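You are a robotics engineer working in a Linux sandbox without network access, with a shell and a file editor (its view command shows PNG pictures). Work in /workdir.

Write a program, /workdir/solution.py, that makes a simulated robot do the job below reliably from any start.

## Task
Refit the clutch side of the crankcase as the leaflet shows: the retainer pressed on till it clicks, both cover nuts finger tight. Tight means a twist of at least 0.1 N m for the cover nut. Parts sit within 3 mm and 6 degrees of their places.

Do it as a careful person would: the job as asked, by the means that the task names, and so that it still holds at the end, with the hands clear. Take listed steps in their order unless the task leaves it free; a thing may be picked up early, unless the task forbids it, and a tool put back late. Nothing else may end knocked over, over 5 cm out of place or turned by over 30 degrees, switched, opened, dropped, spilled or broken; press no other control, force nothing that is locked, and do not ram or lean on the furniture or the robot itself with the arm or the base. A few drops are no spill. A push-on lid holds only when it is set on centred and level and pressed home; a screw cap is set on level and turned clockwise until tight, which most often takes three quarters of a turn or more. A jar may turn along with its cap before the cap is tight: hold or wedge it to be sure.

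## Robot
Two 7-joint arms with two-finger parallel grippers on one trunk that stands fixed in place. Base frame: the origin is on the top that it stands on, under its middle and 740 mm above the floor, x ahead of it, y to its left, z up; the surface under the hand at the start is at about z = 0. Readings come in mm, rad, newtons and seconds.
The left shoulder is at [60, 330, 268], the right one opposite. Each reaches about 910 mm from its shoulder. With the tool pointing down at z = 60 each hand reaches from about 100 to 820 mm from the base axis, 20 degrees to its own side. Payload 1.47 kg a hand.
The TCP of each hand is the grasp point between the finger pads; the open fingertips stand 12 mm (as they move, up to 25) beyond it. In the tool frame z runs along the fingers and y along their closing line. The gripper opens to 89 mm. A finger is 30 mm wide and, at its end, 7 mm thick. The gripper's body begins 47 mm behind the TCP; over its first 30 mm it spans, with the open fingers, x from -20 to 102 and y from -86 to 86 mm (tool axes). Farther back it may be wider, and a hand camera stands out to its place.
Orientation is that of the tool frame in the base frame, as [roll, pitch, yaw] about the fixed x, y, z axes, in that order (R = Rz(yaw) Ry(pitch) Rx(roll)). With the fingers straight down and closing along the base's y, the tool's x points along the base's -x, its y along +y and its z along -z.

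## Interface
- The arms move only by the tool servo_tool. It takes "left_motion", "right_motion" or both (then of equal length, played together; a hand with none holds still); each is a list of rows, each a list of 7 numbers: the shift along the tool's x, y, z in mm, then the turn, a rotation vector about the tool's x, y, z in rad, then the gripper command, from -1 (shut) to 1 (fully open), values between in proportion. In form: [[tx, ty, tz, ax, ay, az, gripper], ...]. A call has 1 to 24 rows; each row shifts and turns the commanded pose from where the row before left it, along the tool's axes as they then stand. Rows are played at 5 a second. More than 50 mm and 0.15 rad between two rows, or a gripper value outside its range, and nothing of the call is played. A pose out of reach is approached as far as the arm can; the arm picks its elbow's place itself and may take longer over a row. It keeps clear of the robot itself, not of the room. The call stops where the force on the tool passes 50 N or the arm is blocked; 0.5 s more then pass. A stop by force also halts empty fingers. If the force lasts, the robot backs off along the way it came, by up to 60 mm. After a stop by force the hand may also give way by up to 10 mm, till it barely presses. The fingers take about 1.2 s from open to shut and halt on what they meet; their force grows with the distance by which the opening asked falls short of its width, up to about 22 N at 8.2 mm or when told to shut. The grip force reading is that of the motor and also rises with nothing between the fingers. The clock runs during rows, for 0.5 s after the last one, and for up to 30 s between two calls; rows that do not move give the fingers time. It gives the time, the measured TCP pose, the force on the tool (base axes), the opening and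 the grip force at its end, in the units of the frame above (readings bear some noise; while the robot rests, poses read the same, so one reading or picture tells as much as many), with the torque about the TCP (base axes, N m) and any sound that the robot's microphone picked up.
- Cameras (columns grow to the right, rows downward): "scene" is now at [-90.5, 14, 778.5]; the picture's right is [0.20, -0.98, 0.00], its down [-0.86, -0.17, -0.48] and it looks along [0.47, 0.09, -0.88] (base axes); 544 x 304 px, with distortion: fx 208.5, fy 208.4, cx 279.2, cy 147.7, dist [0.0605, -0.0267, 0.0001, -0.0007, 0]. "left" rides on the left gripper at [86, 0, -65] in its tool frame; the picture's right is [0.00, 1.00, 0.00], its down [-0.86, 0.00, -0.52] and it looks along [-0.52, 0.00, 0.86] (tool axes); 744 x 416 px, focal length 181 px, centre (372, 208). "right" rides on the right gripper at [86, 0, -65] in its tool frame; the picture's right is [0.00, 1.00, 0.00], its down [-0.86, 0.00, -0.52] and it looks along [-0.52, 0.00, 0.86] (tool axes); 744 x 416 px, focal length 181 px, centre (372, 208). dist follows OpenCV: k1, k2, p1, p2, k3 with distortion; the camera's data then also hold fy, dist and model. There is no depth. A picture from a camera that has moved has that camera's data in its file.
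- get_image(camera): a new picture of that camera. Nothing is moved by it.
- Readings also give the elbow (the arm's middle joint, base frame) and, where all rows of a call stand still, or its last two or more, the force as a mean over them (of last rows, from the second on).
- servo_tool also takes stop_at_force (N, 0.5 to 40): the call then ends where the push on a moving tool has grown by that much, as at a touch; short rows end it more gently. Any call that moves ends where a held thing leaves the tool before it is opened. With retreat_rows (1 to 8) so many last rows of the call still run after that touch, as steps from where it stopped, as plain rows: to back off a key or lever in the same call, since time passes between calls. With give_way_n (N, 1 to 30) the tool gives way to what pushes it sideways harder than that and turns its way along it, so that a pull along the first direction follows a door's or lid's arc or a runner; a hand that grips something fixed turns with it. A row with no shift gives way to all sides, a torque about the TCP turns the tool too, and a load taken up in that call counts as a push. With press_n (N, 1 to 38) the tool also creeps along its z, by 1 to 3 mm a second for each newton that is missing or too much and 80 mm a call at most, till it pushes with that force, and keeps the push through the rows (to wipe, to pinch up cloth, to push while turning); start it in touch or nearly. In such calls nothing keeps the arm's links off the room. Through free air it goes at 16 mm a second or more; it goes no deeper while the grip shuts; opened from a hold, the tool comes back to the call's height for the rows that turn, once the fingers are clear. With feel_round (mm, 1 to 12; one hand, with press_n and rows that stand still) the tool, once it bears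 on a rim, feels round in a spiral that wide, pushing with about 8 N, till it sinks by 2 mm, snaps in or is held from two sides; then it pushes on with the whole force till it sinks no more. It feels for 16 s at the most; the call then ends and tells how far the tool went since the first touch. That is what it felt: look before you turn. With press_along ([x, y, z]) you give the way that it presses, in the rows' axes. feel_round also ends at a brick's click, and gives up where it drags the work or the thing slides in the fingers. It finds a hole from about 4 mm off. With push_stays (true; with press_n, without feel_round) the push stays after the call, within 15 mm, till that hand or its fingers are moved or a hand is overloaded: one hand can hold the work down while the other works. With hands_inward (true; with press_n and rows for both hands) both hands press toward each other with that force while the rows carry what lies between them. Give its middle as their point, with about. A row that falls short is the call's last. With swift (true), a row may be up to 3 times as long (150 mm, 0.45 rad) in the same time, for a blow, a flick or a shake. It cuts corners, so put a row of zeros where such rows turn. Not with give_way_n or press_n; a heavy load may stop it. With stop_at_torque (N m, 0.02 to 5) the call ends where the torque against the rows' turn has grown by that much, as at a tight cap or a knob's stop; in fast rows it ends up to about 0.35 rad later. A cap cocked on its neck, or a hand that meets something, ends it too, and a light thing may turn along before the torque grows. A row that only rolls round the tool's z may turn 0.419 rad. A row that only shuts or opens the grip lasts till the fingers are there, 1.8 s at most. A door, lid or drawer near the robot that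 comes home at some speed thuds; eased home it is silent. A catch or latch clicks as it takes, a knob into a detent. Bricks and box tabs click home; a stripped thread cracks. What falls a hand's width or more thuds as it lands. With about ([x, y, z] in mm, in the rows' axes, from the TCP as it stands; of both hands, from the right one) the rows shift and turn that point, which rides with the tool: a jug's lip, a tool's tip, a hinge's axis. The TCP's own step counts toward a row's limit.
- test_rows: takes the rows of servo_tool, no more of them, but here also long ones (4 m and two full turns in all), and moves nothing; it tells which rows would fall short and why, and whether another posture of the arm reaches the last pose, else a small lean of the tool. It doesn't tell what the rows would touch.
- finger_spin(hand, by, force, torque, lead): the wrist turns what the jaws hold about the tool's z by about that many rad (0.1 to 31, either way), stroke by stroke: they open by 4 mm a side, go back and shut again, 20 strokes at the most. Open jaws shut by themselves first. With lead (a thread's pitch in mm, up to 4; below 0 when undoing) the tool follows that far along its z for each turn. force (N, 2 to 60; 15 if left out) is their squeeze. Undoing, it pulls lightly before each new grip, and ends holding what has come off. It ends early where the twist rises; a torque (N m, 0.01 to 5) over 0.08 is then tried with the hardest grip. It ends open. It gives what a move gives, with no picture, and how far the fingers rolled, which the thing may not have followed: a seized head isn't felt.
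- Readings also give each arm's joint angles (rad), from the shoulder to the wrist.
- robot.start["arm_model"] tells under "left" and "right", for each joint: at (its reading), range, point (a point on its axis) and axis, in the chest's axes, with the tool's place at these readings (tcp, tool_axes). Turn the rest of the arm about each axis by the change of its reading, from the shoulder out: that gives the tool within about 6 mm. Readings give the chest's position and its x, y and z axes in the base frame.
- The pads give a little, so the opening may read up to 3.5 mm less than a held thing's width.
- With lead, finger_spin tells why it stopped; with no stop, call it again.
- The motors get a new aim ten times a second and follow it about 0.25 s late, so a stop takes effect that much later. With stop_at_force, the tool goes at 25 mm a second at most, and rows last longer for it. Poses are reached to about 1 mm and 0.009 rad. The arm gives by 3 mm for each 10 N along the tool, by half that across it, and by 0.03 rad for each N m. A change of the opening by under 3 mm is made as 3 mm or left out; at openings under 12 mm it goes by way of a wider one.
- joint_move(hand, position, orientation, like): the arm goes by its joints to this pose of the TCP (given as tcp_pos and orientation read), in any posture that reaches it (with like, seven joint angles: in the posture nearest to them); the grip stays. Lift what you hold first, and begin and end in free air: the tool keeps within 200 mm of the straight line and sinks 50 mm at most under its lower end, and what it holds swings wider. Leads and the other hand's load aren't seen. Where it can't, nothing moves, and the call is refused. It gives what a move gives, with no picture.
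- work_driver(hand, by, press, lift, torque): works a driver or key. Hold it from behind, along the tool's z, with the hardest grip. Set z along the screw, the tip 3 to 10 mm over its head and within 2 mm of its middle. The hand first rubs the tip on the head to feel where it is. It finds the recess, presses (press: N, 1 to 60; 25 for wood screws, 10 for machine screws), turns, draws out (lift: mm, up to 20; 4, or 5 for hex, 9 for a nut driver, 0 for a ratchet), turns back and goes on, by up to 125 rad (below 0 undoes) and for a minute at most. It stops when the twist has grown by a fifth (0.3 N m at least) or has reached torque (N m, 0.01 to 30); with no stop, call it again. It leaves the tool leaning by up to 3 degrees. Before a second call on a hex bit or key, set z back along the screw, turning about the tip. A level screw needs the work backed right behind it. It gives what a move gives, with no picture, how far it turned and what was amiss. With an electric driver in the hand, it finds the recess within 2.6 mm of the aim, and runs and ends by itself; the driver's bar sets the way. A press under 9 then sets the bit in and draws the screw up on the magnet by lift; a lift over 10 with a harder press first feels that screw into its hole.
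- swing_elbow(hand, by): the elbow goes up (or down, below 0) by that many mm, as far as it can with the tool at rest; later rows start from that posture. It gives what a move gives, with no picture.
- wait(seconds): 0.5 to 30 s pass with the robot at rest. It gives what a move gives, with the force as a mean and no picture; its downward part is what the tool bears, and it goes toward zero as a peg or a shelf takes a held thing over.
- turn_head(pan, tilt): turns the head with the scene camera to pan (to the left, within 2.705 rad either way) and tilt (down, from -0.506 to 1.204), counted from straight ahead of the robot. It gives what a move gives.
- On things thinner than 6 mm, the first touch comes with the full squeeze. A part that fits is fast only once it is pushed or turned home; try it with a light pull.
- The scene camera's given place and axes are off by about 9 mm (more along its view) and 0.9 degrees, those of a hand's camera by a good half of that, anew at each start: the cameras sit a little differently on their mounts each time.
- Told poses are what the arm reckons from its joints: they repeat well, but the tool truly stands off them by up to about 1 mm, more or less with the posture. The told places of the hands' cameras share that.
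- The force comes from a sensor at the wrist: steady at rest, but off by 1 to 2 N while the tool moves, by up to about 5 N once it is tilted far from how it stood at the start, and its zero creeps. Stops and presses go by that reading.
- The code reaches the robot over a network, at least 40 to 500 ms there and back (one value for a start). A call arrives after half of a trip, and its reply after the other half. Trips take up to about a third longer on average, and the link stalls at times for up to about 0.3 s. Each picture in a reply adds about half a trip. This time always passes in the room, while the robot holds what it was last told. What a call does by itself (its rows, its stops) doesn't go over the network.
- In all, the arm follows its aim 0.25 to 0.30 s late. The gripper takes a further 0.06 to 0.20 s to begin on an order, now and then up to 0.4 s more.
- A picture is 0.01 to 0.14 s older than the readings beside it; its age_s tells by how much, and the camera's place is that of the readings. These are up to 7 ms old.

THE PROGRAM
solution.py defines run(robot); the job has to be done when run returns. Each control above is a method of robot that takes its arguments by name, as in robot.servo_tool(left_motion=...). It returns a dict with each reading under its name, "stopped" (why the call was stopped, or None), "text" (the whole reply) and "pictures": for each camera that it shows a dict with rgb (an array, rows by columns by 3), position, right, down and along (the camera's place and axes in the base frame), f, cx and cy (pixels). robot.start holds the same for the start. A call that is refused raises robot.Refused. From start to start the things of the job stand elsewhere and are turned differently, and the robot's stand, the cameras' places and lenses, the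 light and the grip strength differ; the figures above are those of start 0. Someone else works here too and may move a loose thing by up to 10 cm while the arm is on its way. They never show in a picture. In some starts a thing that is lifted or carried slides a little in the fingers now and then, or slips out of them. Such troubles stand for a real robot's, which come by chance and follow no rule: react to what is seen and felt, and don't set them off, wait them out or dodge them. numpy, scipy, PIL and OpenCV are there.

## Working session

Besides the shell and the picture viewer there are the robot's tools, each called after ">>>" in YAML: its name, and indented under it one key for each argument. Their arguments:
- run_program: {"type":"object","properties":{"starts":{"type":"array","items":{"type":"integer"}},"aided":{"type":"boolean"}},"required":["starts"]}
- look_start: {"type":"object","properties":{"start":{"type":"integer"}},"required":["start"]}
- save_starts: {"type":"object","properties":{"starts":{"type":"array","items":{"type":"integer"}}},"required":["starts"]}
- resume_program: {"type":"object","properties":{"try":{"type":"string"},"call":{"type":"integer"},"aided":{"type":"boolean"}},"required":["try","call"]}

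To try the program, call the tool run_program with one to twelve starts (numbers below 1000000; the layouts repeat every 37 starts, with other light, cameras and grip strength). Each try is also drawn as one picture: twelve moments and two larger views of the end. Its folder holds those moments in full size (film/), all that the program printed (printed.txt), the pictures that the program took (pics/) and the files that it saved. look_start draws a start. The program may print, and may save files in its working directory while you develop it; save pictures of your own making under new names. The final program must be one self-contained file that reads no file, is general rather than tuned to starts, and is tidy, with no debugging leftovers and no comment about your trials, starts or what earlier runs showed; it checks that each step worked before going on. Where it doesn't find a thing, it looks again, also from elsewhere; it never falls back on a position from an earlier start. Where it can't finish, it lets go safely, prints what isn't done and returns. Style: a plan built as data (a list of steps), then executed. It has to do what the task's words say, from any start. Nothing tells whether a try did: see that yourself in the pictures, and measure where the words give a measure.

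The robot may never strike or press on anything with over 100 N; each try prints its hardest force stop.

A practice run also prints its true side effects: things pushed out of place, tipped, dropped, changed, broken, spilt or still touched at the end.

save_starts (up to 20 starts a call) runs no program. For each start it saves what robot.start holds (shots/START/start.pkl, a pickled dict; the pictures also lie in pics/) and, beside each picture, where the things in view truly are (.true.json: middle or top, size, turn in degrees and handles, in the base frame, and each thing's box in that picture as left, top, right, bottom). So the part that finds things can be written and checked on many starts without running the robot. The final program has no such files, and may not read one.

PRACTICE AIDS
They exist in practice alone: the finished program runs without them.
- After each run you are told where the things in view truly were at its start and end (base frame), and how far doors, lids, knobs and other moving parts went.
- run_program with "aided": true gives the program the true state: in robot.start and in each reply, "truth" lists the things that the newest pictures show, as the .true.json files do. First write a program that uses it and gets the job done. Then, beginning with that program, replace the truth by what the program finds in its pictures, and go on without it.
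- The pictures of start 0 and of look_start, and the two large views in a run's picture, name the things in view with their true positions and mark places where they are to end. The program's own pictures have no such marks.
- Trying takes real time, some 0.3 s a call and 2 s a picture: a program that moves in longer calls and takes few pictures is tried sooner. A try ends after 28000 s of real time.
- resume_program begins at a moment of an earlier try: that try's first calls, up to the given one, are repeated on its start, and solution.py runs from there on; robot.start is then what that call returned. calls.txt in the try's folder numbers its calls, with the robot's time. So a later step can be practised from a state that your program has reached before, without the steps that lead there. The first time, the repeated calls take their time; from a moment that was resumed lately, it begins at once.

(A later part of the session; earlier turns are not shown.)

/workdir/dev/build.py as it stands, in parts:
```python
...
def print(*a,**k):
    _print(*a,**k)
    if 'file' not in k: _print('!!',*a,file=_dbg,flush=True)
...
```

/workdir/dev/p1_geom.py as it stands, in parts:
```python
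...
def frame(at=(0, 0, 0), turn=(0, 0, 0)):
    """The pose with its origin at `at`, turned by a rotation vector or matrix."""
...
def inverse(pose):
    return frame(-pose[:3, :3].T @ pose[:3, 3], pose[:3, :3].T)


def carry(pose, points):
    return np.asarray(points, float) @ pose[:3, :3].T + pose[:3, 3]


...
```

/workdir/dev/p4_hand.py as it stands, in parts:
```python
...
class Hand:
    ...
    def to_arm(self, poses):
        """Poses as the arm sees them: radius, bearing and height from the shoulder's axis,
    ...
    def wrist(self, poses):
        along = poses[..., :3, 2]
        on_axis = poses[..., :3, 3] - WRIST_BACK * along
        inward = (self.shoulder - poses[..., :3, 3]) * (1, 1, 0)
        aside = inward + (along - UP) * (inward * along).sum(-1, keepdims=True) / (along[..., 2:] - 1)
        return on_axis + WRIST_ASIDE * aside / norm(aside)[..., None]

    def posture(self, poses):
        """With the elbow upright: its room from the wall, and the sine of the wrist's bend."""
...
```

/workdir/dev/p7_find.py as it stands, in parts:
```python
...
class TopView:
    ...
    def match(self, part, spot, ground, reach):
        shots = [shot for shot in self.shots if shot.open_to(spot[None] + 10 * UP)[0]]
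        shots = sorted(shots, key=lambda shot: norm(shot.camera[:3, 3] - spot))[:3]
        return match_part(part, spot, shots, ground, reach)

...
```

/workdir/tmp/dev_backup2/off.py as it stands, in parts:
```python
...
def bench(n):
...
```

```bash
cd /workdir; cat > solution.py <<'E'
def run(robot):
    s = robot.start
    for k, v in s.items():
        if k.startswith("right") or k in ("stopped", "time"):
            print(k, v)
    r = robot.servo_tool(right_motion=[[0, 0, -10, 0, 0, 0, 1]] * 3)
    print(r["right_elbow"], r["right_joint angles"], r["right_tcp_pos"], r["stopped"])
E
grep -v test_rows runs/023_start57/debug.txt | cut -c1-200 | awk '/STEP first cover nut tight/{f=1} f' | head -50
```

```text
STEP first cover nut tight 507
  inspect cover nut 0.3 0.34 [ -31.6 -265.5   12.4] tilt 25.3 yaw 101.5
  inspect cover nut 0.28 0.31 [ -35.6 -268.2   20.7] tilt 33.6 yaw 146.0
  inspect cover nut 0.02 0.06 [ 574.  -231.6   16.4] tilt 100.5 yaw 30.3
  no route
  no route
  no route
  no route
  no route
  no route
  no route
  no route
  no route
  no route
  no route
  no route
  comb 0.19 [ -23.7 -278.    18.2] tilt 91.7 yaw 134.7
  comb 0.21 [ -49.8 -251.    10.4] tilt 32.3 yaw 71.1
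  comb 0.22 [   3.5 -272.2   16.4] tilt 74.0 yaw 114.7
  comb 0.22 [   5.1 -271.5   13.7] tilt 55.8 yaw 83.6
  comb 0.2 [ -57.9 -243.5    9. ] tilt 27.1 yaw 104.5
  comb 0.31 [  28.9 -219.7   18.4] tilt 79.1 yaw 130.3
  comb 0.21 [ -80.3 -212.1   18.5] tilt 71.6 yaw 159.5
  no route
  no route
  no route
  no route
  inspect cover nut 0.41 0.45 [  20.1 -229.3   21.7] tilt 24.5 yaw 94.2
  inspect cover nut 0.0 0.0 [  22.  -223.3   10. ] tilt 0.0 yaw 120.2
  inspect cover nut 0.17 0.21 [   0.3 -255.9   25.5] tilt 97.3 yaw -176.6
  no route
  no route
  no route
  no route
  no route
  no route
  no route
  no route
  no route
  no route
  inspect cover nut 0.29 0.33 [-253.7  226.9    7.7] tilt 69.3 yaw 86.3
  wound [ 2.15 -0.58 -2.72  1.69 -0.07  1.17  0.62] [524.5    0.57  89.89   0.62  -0.25  -0.17]
!! first cover nut tight: the arm is wound up
  unwound [ 0.12 -0.16  0.01  1.54  0.    1.77 -0.  ]
STEP first cover nut tight 656
  inspect cover nut 0.31 0.35 [-254.8  227.6    8.6] tilt 80.2 yaw 82.9
  inspect cover nut 0.31 0.42 [-251.6  228.5    3.6] tilt 15.8 yaw 92.3
  inspect cover nut 0.43 0.47 [131.6 166.9  -3.4] tilt 0.0 yaw 87.2
  inspect cover nut 0.58 0.56 [131.8 167.7   0.3] tilt 0.0 yaw 87.3
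  grip cost 1.49 lean -0.00 tool [131.8 167.7  28.2] tilt 180.0 yaw -62.7 held [ 0.    0.   27.96] open 27.0 later 0.3
```

>>> resume_program:
  try: "023_start63"
  call: 233

```text
start 63: the program ran to its end; ended at 463 s after 1 calls; force stops 0; side effects: none; picture: runs/024_start63/film.png
truly, at the start (base frame, mm): needle bearing middle [438.0, -555.0, 7.0], turned -43.0 degrees; clutch drum middle [795.0, -756.0, 13.0], turned 66.0 degrees; rim sprocket middle [567.0, -707.0, 4.0], turned -41.0 degrees; steel side plate middle [473.0, -146.0, 23.0], turned 168.0 degrees; sprocket cover middle [239.0, -256.0, 18.0], turned 134.0 degrees; push-on retainer middle [754.0, -614.0, 15.0], turned -121.0 degrees; cover nut middle [385.0, -449.0, 6.0], turned -124.0 degrees; cover nut middle [209.0, -346.0, 6.0], turned -91.0 degrees; clutch leaflet middle [279.0, -649.0, 133.0], turned 131.0 degrees; narrow parts board middle [430.0, -137.0, 11.0], turned 168.0 degrees
truly, at the end (base frame, mm): needle bearing middle [532.0, -465.0, 74.0], turned -22.0 degrees; clutch drum middle [532.0, -465.0, 68.0], turned -170.0 degrees; rim sprocket middle [532.0, -465.0, 73.0], turned 7.0 degrees; steel side plate middle [467.0, -401.0, 71.0], turned 135.0 degrees; sprocket cover middle [239.0, -256.0, 18.0], turned 134.0 degrees; push-on retainer middle [532.0, -465.0, 86.0], turned -110.0 degrees; cover nut middle [385.0, -449.0, 6.0], turned -124.0 degrees; cover nut middle [209.0, -346.0, 6.0], turned -91.0 degrees; narrow parts board middle [429.0, -137.0, 11.0], turned 168.0 degrees; clutch leaflet middle [279.0, -649.0, 133.0], turned 131.0 degrees
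stopped stopped in row 20 (right hand): the arm was blocked (forearm on something outside); the commanded pose is now the measured one
time 461.9
right_tcp_pos [284.1, -316.8, 259.1]
right_orientation [-2.997, -0.487, 1.426]
right_wrist_force [1.9, 2.3, -0.5]
right_torque [-0.27, 0.22, 0.17]
right_gripper_width 88.9
right_finger_force 0.0
right_joint angles [0.066, -0.808, -0.363, 2.62, 0.218, 1.468, -1.672]
right_elbow [-115.9, -361.0, 506.1]
right joints allow a turn about the tool's z of [6.109, -2.618]
[-112.1, -361.0, 509.1] [0.068, -0.789, -0.386, 2.529, 0.202, 1.545, -1.672] [285.9, -330.9, 284.9] None
```

```bash
cd /workdir/dev; export OMP_NUM_THREADS=1; cat > t_w2.py <<'E'
from off import *
from scipy.spatial.transform import Rotation
np.set_printoptions(precision=2,suppress=True,linewidth=200)
b,f,m=bench(26);h=b.hand
pose=frame([284.1,-316.8,259.1],Rotation.from_euler('xyz',[-2.997,-0.487,1.426]).as_matrix())
print(h.to_arm(pose),h.posture(pose[None]),'wrist',h.wrist(pose[None]), h.shoulder)
el=np.array([-115.9,-361,506.1]);print('elbow to wall',-carry(inverse(h.wall),el)[1],'wall normal',h.wall[:3,1], 'wrist to wall',-carry(inverse(h.wall),h.wrist(pose[None]))[0,1])
print('elbow in case',carry(inverse(b.case),el))
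E
python t_w2.py; cd ..; grep -v test_rows runs/023_start57/debug.txt | cut -c1-330 | awk '/STEP first cover nut tight 656/{f=1} f' | sed -n 6,32p
```

```text
[224.68   0.06 259.1    1.4   -0.05   0.5 ] (array([109.61]), array([0.93])) wrist [[ 227.09 -440.48  478.73]] [  59.8 -329.9  268. ]
elbow to wall 112.63968074938492 wall normal [-0.7  -0.71  0.  ] wrist to wall 297.58197205651004
elbow in case [533.42 382.36 506.1 ]
  grip cost 1.49 lean -0.00 tool [131.8 167.7  28.2] tilt 180.0 yaw -62.7 held [ 0.    0.   27.96] open 27.0 later 0.3
  again [-0.44  0.28  0.  ] 0.68
  shut 13.1 [ 0.64 -0.13  0.86] [ 0.4 -0.1  0.1]
  again [ 0.42 -0.27  0.  ] 0.34
  held [ 0.34 -0.11 28.57]
  hover slid [-0.1   0.21  0.  ] [ 0.   -0.    1.34] 0.37 case [ 0.38 -0.09  0.  ] 0.65 open 13.1
  lowered [ 70.2   0.1 102.8] tilt 0.2 yaw -150.2 True
  spin [ 70.5   0.8 126.9] tilt 179.5 yaw -152.3 None ['fingers rolled: 19.373'] 21.7
  spin [ 70.1   0.7 121.8] tilt 179.3 yaw -136.2 None ['fingers rolled: 18.937'] 21.7
  spin [ 70.4   0.5 121.9] tilt 179.4 yaw -21.4 None ['fingers rolled: 8.255'] 21.7
  spin [ 69.6   0.9 121.8] tilt 179.0 yaw -18.9 None ['fingers rolled: 6.056'] 21.7
!! first cover nut tight: it did not come tight
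STEP first cover nut tight 997
  inspect cover nut 0.66 0.66 [70.8  0.8 99.3] tilt 0.0 yaw 127.4
  inspect cover nut 0.59 0.63 [70.8  0.2 94.7] tilt 4.4 yaw 128.2
  grip cost 10.48 lean -0.15 tool [ 71.6   1.2 123.6] tilt 175.6 yaw 24.7 held [ 0.99 -0.   28.89] open 27.0 later inf
  again [0.25 0.43 0.25] 0.58
  shut 14.4 [0.22 0.13 0.2 ] [ 0.  -0.2  0.4]
  again [-0.27  0.18  0.  ] 0.34
  held [ 0.38 -0.17 29.23]
  spin [ 72.2   1.1 126.2] tilt 173.4 yaw 10.1 it turns too hard, or the strokes slip, at about 0.21 N m ['fingers rolled: -6.894'] 23.2
!! first cover nut tight: it does not come off the stud
STEP first cover nut tight 1105
  inspect cover nut 0.66 0.66 [70.9  0.9 98.8] tilt 0.0 yaw 130.8
  inspect cover nut 0.6 0.63 [70.1  0.3 94.8] tilt 0.0 yaw 130.3
  grip cost 10.57 lean -0.00 tool [ 70.1   0.3 122.7] tilt 180.0 yaw -19.7 held [ 0.    0.   27.96] open 27.0 later inf
  again [-0.    0.11  0.  ] 0.64
```

View /workdir/runs/024_start63/film.png

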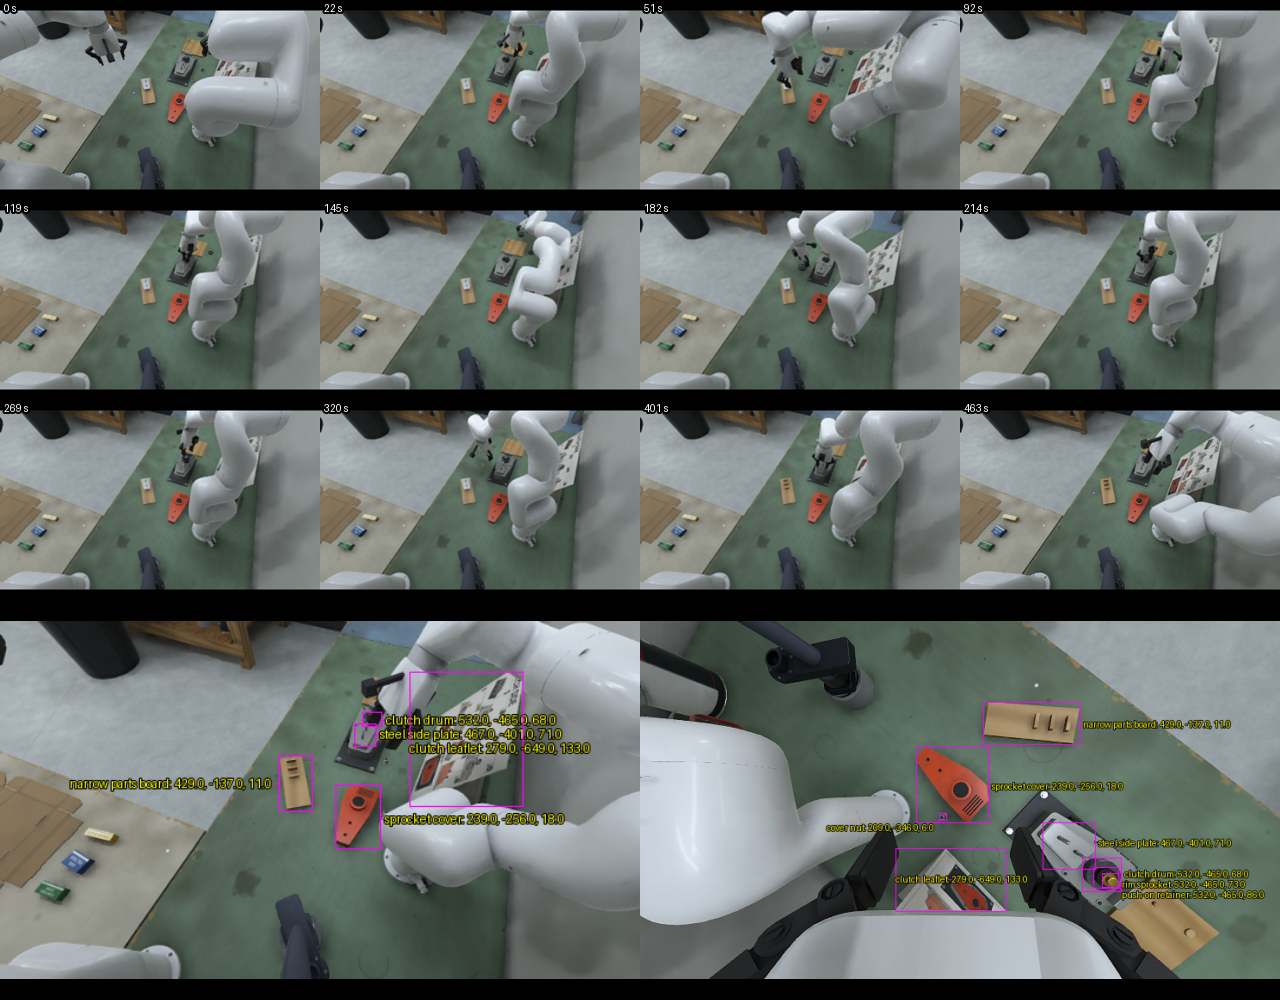

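```bash
cd /workdir; grep finger_spin runs/023_start57/calls.txt; for r in runs/023_start{38,40,44,47,63,64}; do echo $r; grep "  spin" $r/debug.txt | cut -c1-200; done | head -50; cat > solution.py <<'E'
def run(robot):
    s = robot.start
    print(s["text"][-900:])
    for k in range(3):
        r = robot.finger_spin(hand="left", by=31, force=20, lead=1.25, torque=0.2)
        print("----", r["text"][-1200:])
E
```

```text
376 778.8 s finger_spin
377 858.0 s finger_spin
378 923.9 s finger_spin
379 992.3 s finger_spin
400 1100.3 s finger_spin
421 1207.9 s finger_spin
422 1279.0 s finger_spin
423 1309.0 s finger_spin
runs/023_start38
  spin [ 70.   -0.1 126.5] tilt 179.0 yaw -8.9 None ['fingers rolled: 18.5'] 21.2
  spin [ 70.3  -0.1 123.6] tilt 179.2 yaw -9.3 None ['fingers rolled: 15.708'] 21.2
  spin [ 70.1  -0.2 121.9] tilt 179.1 yaw -169.1 the twist at the wrist rose to the torque asked for ['fingers rolled: 3.595'] 21.2
  spin [110.    0.2 125.4] tilt 179.0 yaw -10.6 None ['fingers rolled: 18.5'] 21.2
  spin [110.5  -0.2 122.2] tilt 179.4 yaw -10.7 None ['fingers rolled: 15.708'] 21.2
  spin [109.1  -0.1 121.6] tilt 179.2 yaw -174.7 the twist at the wrist rose to the torque asked for ['fingers rolled: 3.595'] 20.4
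runs/023_start40
  spin [ 69.9   0.7 126.6] tilt 179.3 yaw -120.1 None ['fingers rolled: 19.373'] 21.2
  spin [ 69.6   0.6 121.9] tilt 179.1 yaw -49.9 the twist at the wrist rose to the torque asked for ['fingers rolled: 17.994'] 21.2
  spin [110.    0.6 125.6] tilt 179.5 yaw -131.5 None ['fingers rolled: 19.548'] 21.2
  spin [110.4  -0.2 122. ] tilt 178.7 yaw -52.9 the twist at the wrist rose to the torque asked for ['fingers rolled: 17.994'] 20.5
runs/023_start44
  spin [ 69.6   0.4 125.4] tilt 179.0 yaw -25.1 None ['fingers rolled: 18.5'] 21.3
  spin [ 69.9   0.6 122.1] tilt 179.4 yaw -25.5 None ['fingers rolled: 15.708'] 21.3
  spin [ 69.8   0.5 121.4] tilt 179.4 yaw 176.3 the twist at the wrist rose to the torque asked for ['fingers rolled: 3.595'] 20.4
  spin [110.    0.4 128.1] tilt 179.3 yaw -74.6 None ['fingers rolled: 19.373'] 21.3
  spin [110.1   0.8 124.8] tilt 179.1 yaw -65.7 None ['fingers rolled: 15.533'] 21.3
  spin [110.    0.6 123.9] tilt 179.4 yaw 98.5 the twist at the wrist rose to the torque asked for ['fingers rolled: 4.049'] 20.4
runs/023_start47
  spin [ 70.2   0.3 127.1] tilt 178.6 yaw -80.6 None ['fingers rolled: 19.199'] 21.1
  spin [ 70.1   1.2 123.5] tilt 179.1 yaw -81.1 None ['fingers rolled: 15.708'] 21.1
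  spin [ 69.6   0.5 122.6] tilt 179.2 yaw -19.5 the twist at the wrist rose to the torque asked for ['fingers rolled: 2.321'] 20.3
  spin [109.7   0.1 124.9] tilt 179.1 yaw -90.7 None ['fingers rolled: 19.373'] 21.1
  spin [109.8   0.2 121.7] tilt 178.5 yaw -21.6 the twist at the wrist rose to the torque asked for ['fingers rolled: 17.977'] 20.3
runs/023_start63
  spin [ 70.1  -0.1 125.9] tilt 179.2 yaw 61.1 None ['fingers rolled: 18.326'] 21.3
  spin [ 70.3   0.5 122.4] tilt 179.0 yaw 60.9 None ['fingers rolled: 15.708'] 21.3
  spin [ 70.1   0.2 121.5] tilt 179.4 yaw -110.4 the twist at the wrist rose to the torque asked for ['fingers rolled: 3.595'] 21.3
  spin [109.8   0.3 126.7] tilt 179.6 yaw 60.9 None ['fingers rolled: 18.326'] 21.3
  spin [110.3   0.3 121.9] tilt 179.2 yaw 60.4 None ['fingers rolled: 18.85'] 21.3
  spin [110.3   0.9 121.7] tilt 179.3 yaw -108.4 the twist at the wrist rose to the torque asked for ['fingers rolled: 0.698'] 21.3
runs/023_start64
  spin [ 69.1  -0.4 126. ] tilt 179.3 yaw -24.4 None ['fingers rolled: 18.5'] 21.2
  spin [ 68.6   0.1 123.4] tilt 178.5 yaw -24.8 None ['fingers rolled: 15.708'] 21.2
  spin [ 68.7   0.5 122.1] tilt 178.7 yaw 176.9 the twist at the wrist rose to the torque asked for ['fingers rolled: 3.595'] 21.2
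  spin [108.8   1.2 127.4] tilt 179.6 yaw -73.9 None ['fingers rolled: 19.373'] 21.2
  spin [108.6   0.3 126.7] tilt 179.0 yaw -74.7 None ['fingers rolled: 15.708'] 21.2
  spin [109.    0.2 125.9] tilt 179.1 yaw -5.5 the twist at the wrist rose to the torque asked for ['fingers rolled: 2.304'] 20.4
```

>>> resume_program:
  try: "023_start57"
  call: 377

```text
start 57: the program ran to its end; ended at 1054 s after 3 calls; force stops 0; side effects: none; picture: runs/025_start57/film.png
truly, at the start (base frame, mm): needle bearing middle [280.0, 542.0, 17.0], turned -45.0 degrees; clutch drum middle [368.0, 460.0, 18.0], turned -34.0 degrees; rim sprocket middle [166.0, 495.0, 13.0], turned 56.0 degrees; steel side plate middle [105.0, 158.0, 23.0], turned -87.0 degrees; sprocket cover middle [403.0, -101.0, 18.0], turned 165.0 degrees; push-on retainer middle [403.0, 621.0, 5.0], turned 144.0 degrees; cover nut middle [406.0, 294.0, 6.0], turned -39.0 degrees; cover nut middle [420.0, 173.0, 6.0], turned -121.0 degrees; clutch leaflet middle [560.0, 345.0, 133.0], turned -93.0 degrees; square parts board middle [255.0, 504.0, 8.0], turned -89.0 degrees
truly, at the end (base frame, mm): needle bearing middle [253.0, 305.0, 74.0], turned -112.0 degrees; clutch drum middle [254.0, 304.0, 68.0], turned -30.0 degrees; rim sprocket middle [254.0, 305.0, 73.0], turned 152.0 degrees; sprocket cover middle [255.0, 269.0, 89.0], turned -90.0 degrees; push-on retainer middle [253.0, 305.0, 86.0], turned 93.0 degrees; cover nut middle [406.0, 294.0, 6.0], turned -39.0 degrees; cover nut middle [253.0, 235.0, 101.0], turned -23.0 degrees; narrow parts board middle [107.0, 114.0, 11.0], turned -87.0 degrees; square parts board middle [255.0, 504.0, 8.0], turned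 -89.0 degrees; clutch leaflet middle [560.0, 345.0, 133.0], turned -93.0 degrees
0.009, -1.948]
left_wrist_force: [0.3, 0.0, 0.1]
left_mean force: [0.27, -0.12, 0.03]
left_torque: [-0.01, 0.04, -0.01]
left_gripper_width: 21.7
left_finger_force: 0.0
left_joint angles: [0.771, -0.908, -0.386, 3.025, -0.349, 1.007, -1.23]
left_elbow: [-70.0, 484.0, 487.1]
right_tcp_pos: [232.9, -179.2, 619.4]
right_orientation: [3.14, 0.002, 3.141]
right_wrist_force: [0.7, -0.4, -0.3]
right_mean force: [0.52, -0.39, -0.15]
right_torque: [0.05, 0.1, 0.0]
right_gripper_width: 88.7
right_finger_force: 0.1
right_joint angles: [0.539, -0.271, 0.101, 1.028, 0.038, 2.379, -2.477]
right_elbow: [33.0, -340.0, 564.1]
chest position: [-0.0, -0.0, 268.0]
chest axes: [[1.0, 0.0, 0.0], [0.0, 1.0, 0.0], [0.0, 0.0, 1.0]]
head pan, tilt: [0.241, 1.072]
fingers rolled: 8.255
strokes: 9
---- time: 992.3
left_tcp_pos: [253.1, 235.6, 121.9]
left_orientation: [-3.142, -0.017, -1.904]
left_wrist_force: [0.4, 0.1, -0.1]
left_mean force: [0.43, 0.07, -0.09]
left_torque: [-0.02, 0.05, 0.0]
left_gripper_width: 21.7
left_finger_force: 0.0
left_joint angles: [0.651, -0.876, -0.257, 3.03, -0.216, 0.981, -1.297]
left_elbow: [-84.9, 456.9, 493.9]
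right_tcp_pos: [233.0, -179.2, 619.4]
right_orientation: [3.14, 0.002, 3.141]
right_wrist_force: [0.9, -0.7, -0.3]
right_mean force: [0.83, -0.82, -0.32]
right_torque: [0.09, 0.14, 0.0]
right_gripper_width: 88.7
right_finger_force: 0.1
right_joint angles: [0.539, -0.271, 0.101, 1.028, 0.038, 2.379, -2.477]
right_elbow: [33.0, -340.0, 564.1]
chest position: [-0.0, -0.0, 268.0]
chest axes: [[1.0, 0.0, 0.0], [0.0, 1.0, 0.0], [0.0, 0.0, 1.0]]
head pan, tilt: [0.241, 1.072]
fingers rolled: 6.056
strokes: 10
---- time: 1054.2
left_tcp_pos: [253.2, 235.2, 122.0]
left_orientation: [3.136, -0.025, -1.96]
left_wrist_force: [0.4, -0.2, 0.0]
left_mean force: [0.4, 0.05, -0.02]
left_torque: [0.02, 0.05, -0.01]
left_gripper_width: 21.7
left_finger_force: 0.0
left_joint angles: [0.641, -0.866, -0.25, 3.025, -0.199, 0.979, -1.37]
left_elbow: [-84.9, 454.2, 497.0]
right_tcp_pos: [233.0, -179.2, 619.4]
right_orientation: [3.14, 0.002, 3.141]
right_wrist_force: [0.7, -0.5, 0.1]
right_mean force: [0.67, -0.47, 0.05]
right_torque: [0.05, 0.11, 0.01]
right_gripper_width: 88.7
right_finger_force: 0.0
right_joint angles: [0.539, -0.271, 0.101, 1.028, 0.038, 2.379, -2.477]
right_elbow: [33.0, -340.0, 564.1]
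chest position: [-0.0, -0.0, 268.0]
chest axes: [[1.0, 0.0, 0.0], [0.0, 1.0, 0.0], [0.0, 0.0, 1.0]]
head pan, tilt: [0.241, 1.072]
fingers rolled: 6.161
strokes: 8
```

```bash
cd /workdir; cat > solution.py <<'E'
def run(robot):
    for t in (0.15, 0.17, 0.19, 0.13):
        r = robot.finger_spin(hand="left", by=31, force=20, lead=1.25, torque=t)
        print("----", t, r["time"], r["stopped"], r["left_tcp_pos"], r["left_orientation"], r["left_torque"], r["text"][-60:].replace("\n", " "))
    r = robot.servo_tool(left_motion=[[0, 0, 0, 0, 0, 0, -1]] * 2)
    print(r["left_gripper_width"], r["left_finger_force"], r["left_torque"])
    for k in range(6):
        r = robot.servo_tool(left_motion=[[0, 0, 0, 0, 0, 0.04, -1]] * 3)
        print(r["left_gripper_width"], r["left_orientation"], r["left_torque"], r["stopped"])
E
```

```text
(no output)
```

>>> resume_program:
  try: "023_start57"
  call: 377

```text
start 57: the program ran to its end; ended at 1042 s after 11 calls; force stops 0; side effects: cs nut1 is still touched; picture: runs/026_start57/film.png
truly, at the start (base frame, mm): needle bearing middle [280.0, 542.0, 17.0], turned -45.0 degrees; clutch drum middle [368.0, 460.0, 18.0], turned -34.0 degrees; rim sprocket middle [166.0, 495.0, 13.0], turned 56.0 degrees; steel side plate middle [105.0, 158.0, 23.0], turned -87.0 degrees; sprocket cover middle [403.0, -101.0, 18.0], turned 165.0 degrees; push-on retainer middle [403.0, 621.0, 5.0], turned 144.0 degrees; cover nut middle [406.0, 294.0, 6.0], turned -39.0 degrees; cover nut middle [420.0, 173.0, 6.0], turned -121.0 degrees; clutch leaflet middle [560.0, 345.0, 133.0], turned -93.0 degrees; square parts board middle [255.0, 504.0, 8.0], turned -89.0 degrees
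truly, at the end (base frame, mm): sprocket cover middle [255.0, 269.0, 89.0], turned -90.0 degrees; cover nut middle [406.0, 294.0, 6.0], turned -39.0 degrees; cover nut middle [253.0, 235.0, 101.0], turned -23.0 degrees; narrow parts board middle [107.0, 114.0, 11.0], turned -87.0 degrees; square parts board middle [255.0, 504.0, 8.0], turned -89.0 degrees; clutch leaflet middle [560.0, 345.0, 133.0], turned -93.0 degrees
---- 0.15 877.5 the twist at the wrist rose to the torque asked for [252.7, 235.0, 121.9] [-3.136, -0.011, -0.868] [-0.04, 0.06, -0.01] stopped: the twist at the wrist rose to the torque asked for
---- 0.17 936.8 None [252.9, 235.3, 121.8] [-3.142, 0.005, 2.126] [0.0, 0.07, 0.0]  pan, tilt: [0.241, 1.072] fingers rolled: 15.882 strokes: 6
---- 0.19 1000.5 None [254.8, 234.6, 121.7] [3.141, 0.005, 2.157] [-0.01, 0.07, -0.01]  pan, tilt: [0.241, 1.072] fingers rolled: 15.708 strokes: 6
---- 0.13 1032.8 the twist at the wrist rose to the torque asked for [253.2, 234.9, 122.0] [-3.134, -0.004, -0.997] [-0.03, 0.06, -0.02] stopped: the twist at the wrist rose to the torque asked for
13.7 21.8 [-0.03, 0.01, 0.09]
14.1 [-3.136, -0.005, -1.115] [-0.05, 0.1, 0.16] None
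14.8 [-3.136, -0.005, -1.23] [-0.01, 0.12, 0.12] None
14.8 [-3.136, -0.005, -1.349] [0.0, 0.11, 0.07] None
14.8 [-3.129, -0.004, -1.475] [-0.04, 0.13, 0.05] None
14.8 [-3.131, -0.002, -1.594] [-0.03, 0.09, 0.03] None
14.4 [-3.135, 0.005, -1.714] [-0.04, 0.11, -0.04] None
```

```bash
cd /workdir/runs; python3 - <<'E'
import glob,re,collections
d=collections.defaultdict(list)
for f in sorted(glob.glob('0[12]*_start*/debug.txt')):
    if f<'018': continue
    step=None
    for l in open(f):
        if l.startswith('STEP'): step=' '.join(l.split()[1:3])
        m=re.match(r'  check .* (-?[\d.]+) proud (-?[\d.]+)',l)
        if m: d[step].append((float(m.group(2)),float(m.group(1))))
for k,v in d.items(): print(k,sorted(x[0] for x in v),'scores',min(x[1] for x in v),max(x[1] for x in v))
E
```

```text
needle bearing [-2.1, -1.2, -1.2, -1.2, -1.0, -1.0, -1.0, -0.9, -0.8, -0.8, -0.8, -0.8, -0.7, -0.5, -0.1] scores 0.25 0.41
clutch drum [-1.2, -0.8, -0.7, -0.5, -0.4, -0.3, -0.3, -0.3, -0.3, -0.2, -0.2, -0.1, 0.0, 0.2, 0.3] scores 0.53 0.64
rim sprocket [-1.8, -1.1, -0.8, -0.8, -0.8, -0.7, -0.7, -0.6, -0.5, -0.4, -0.3, -0.2, -0.2, -0.0] scores 0.49 0.62
retainer pressed [-1.9, -1.0, -0.9, -0.8, -0.7, -0.7, -0.7, -0.7, -0.5, -0.5, -0.4, -0.2] scores 0.48 0.67
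side plate [-1.1, -0.7, -0.6, -0.6, -0.5, -0.4, -0.4, -0.4, -0.1, -0.0, 0.2] scores 0.4 0.67
cover on [-1.1, -0.9, -0.7, -0.3, -0.3, -0.3, -0.3, -0.2, -0.1, -0.0, -0.0] scores 0.62 0.69
first cover [-1.3, -0.6, -0.6, -0.5, -0.4, -0.3, -0.2, -0.2, 0.2, 0.3] scores 0.57 0.65
second cover [-1.2, -1.1, -0.7, -0.7, -0.5, -0.4, -0.3, -0.2, -0.1] scores 0.53 0.65
```

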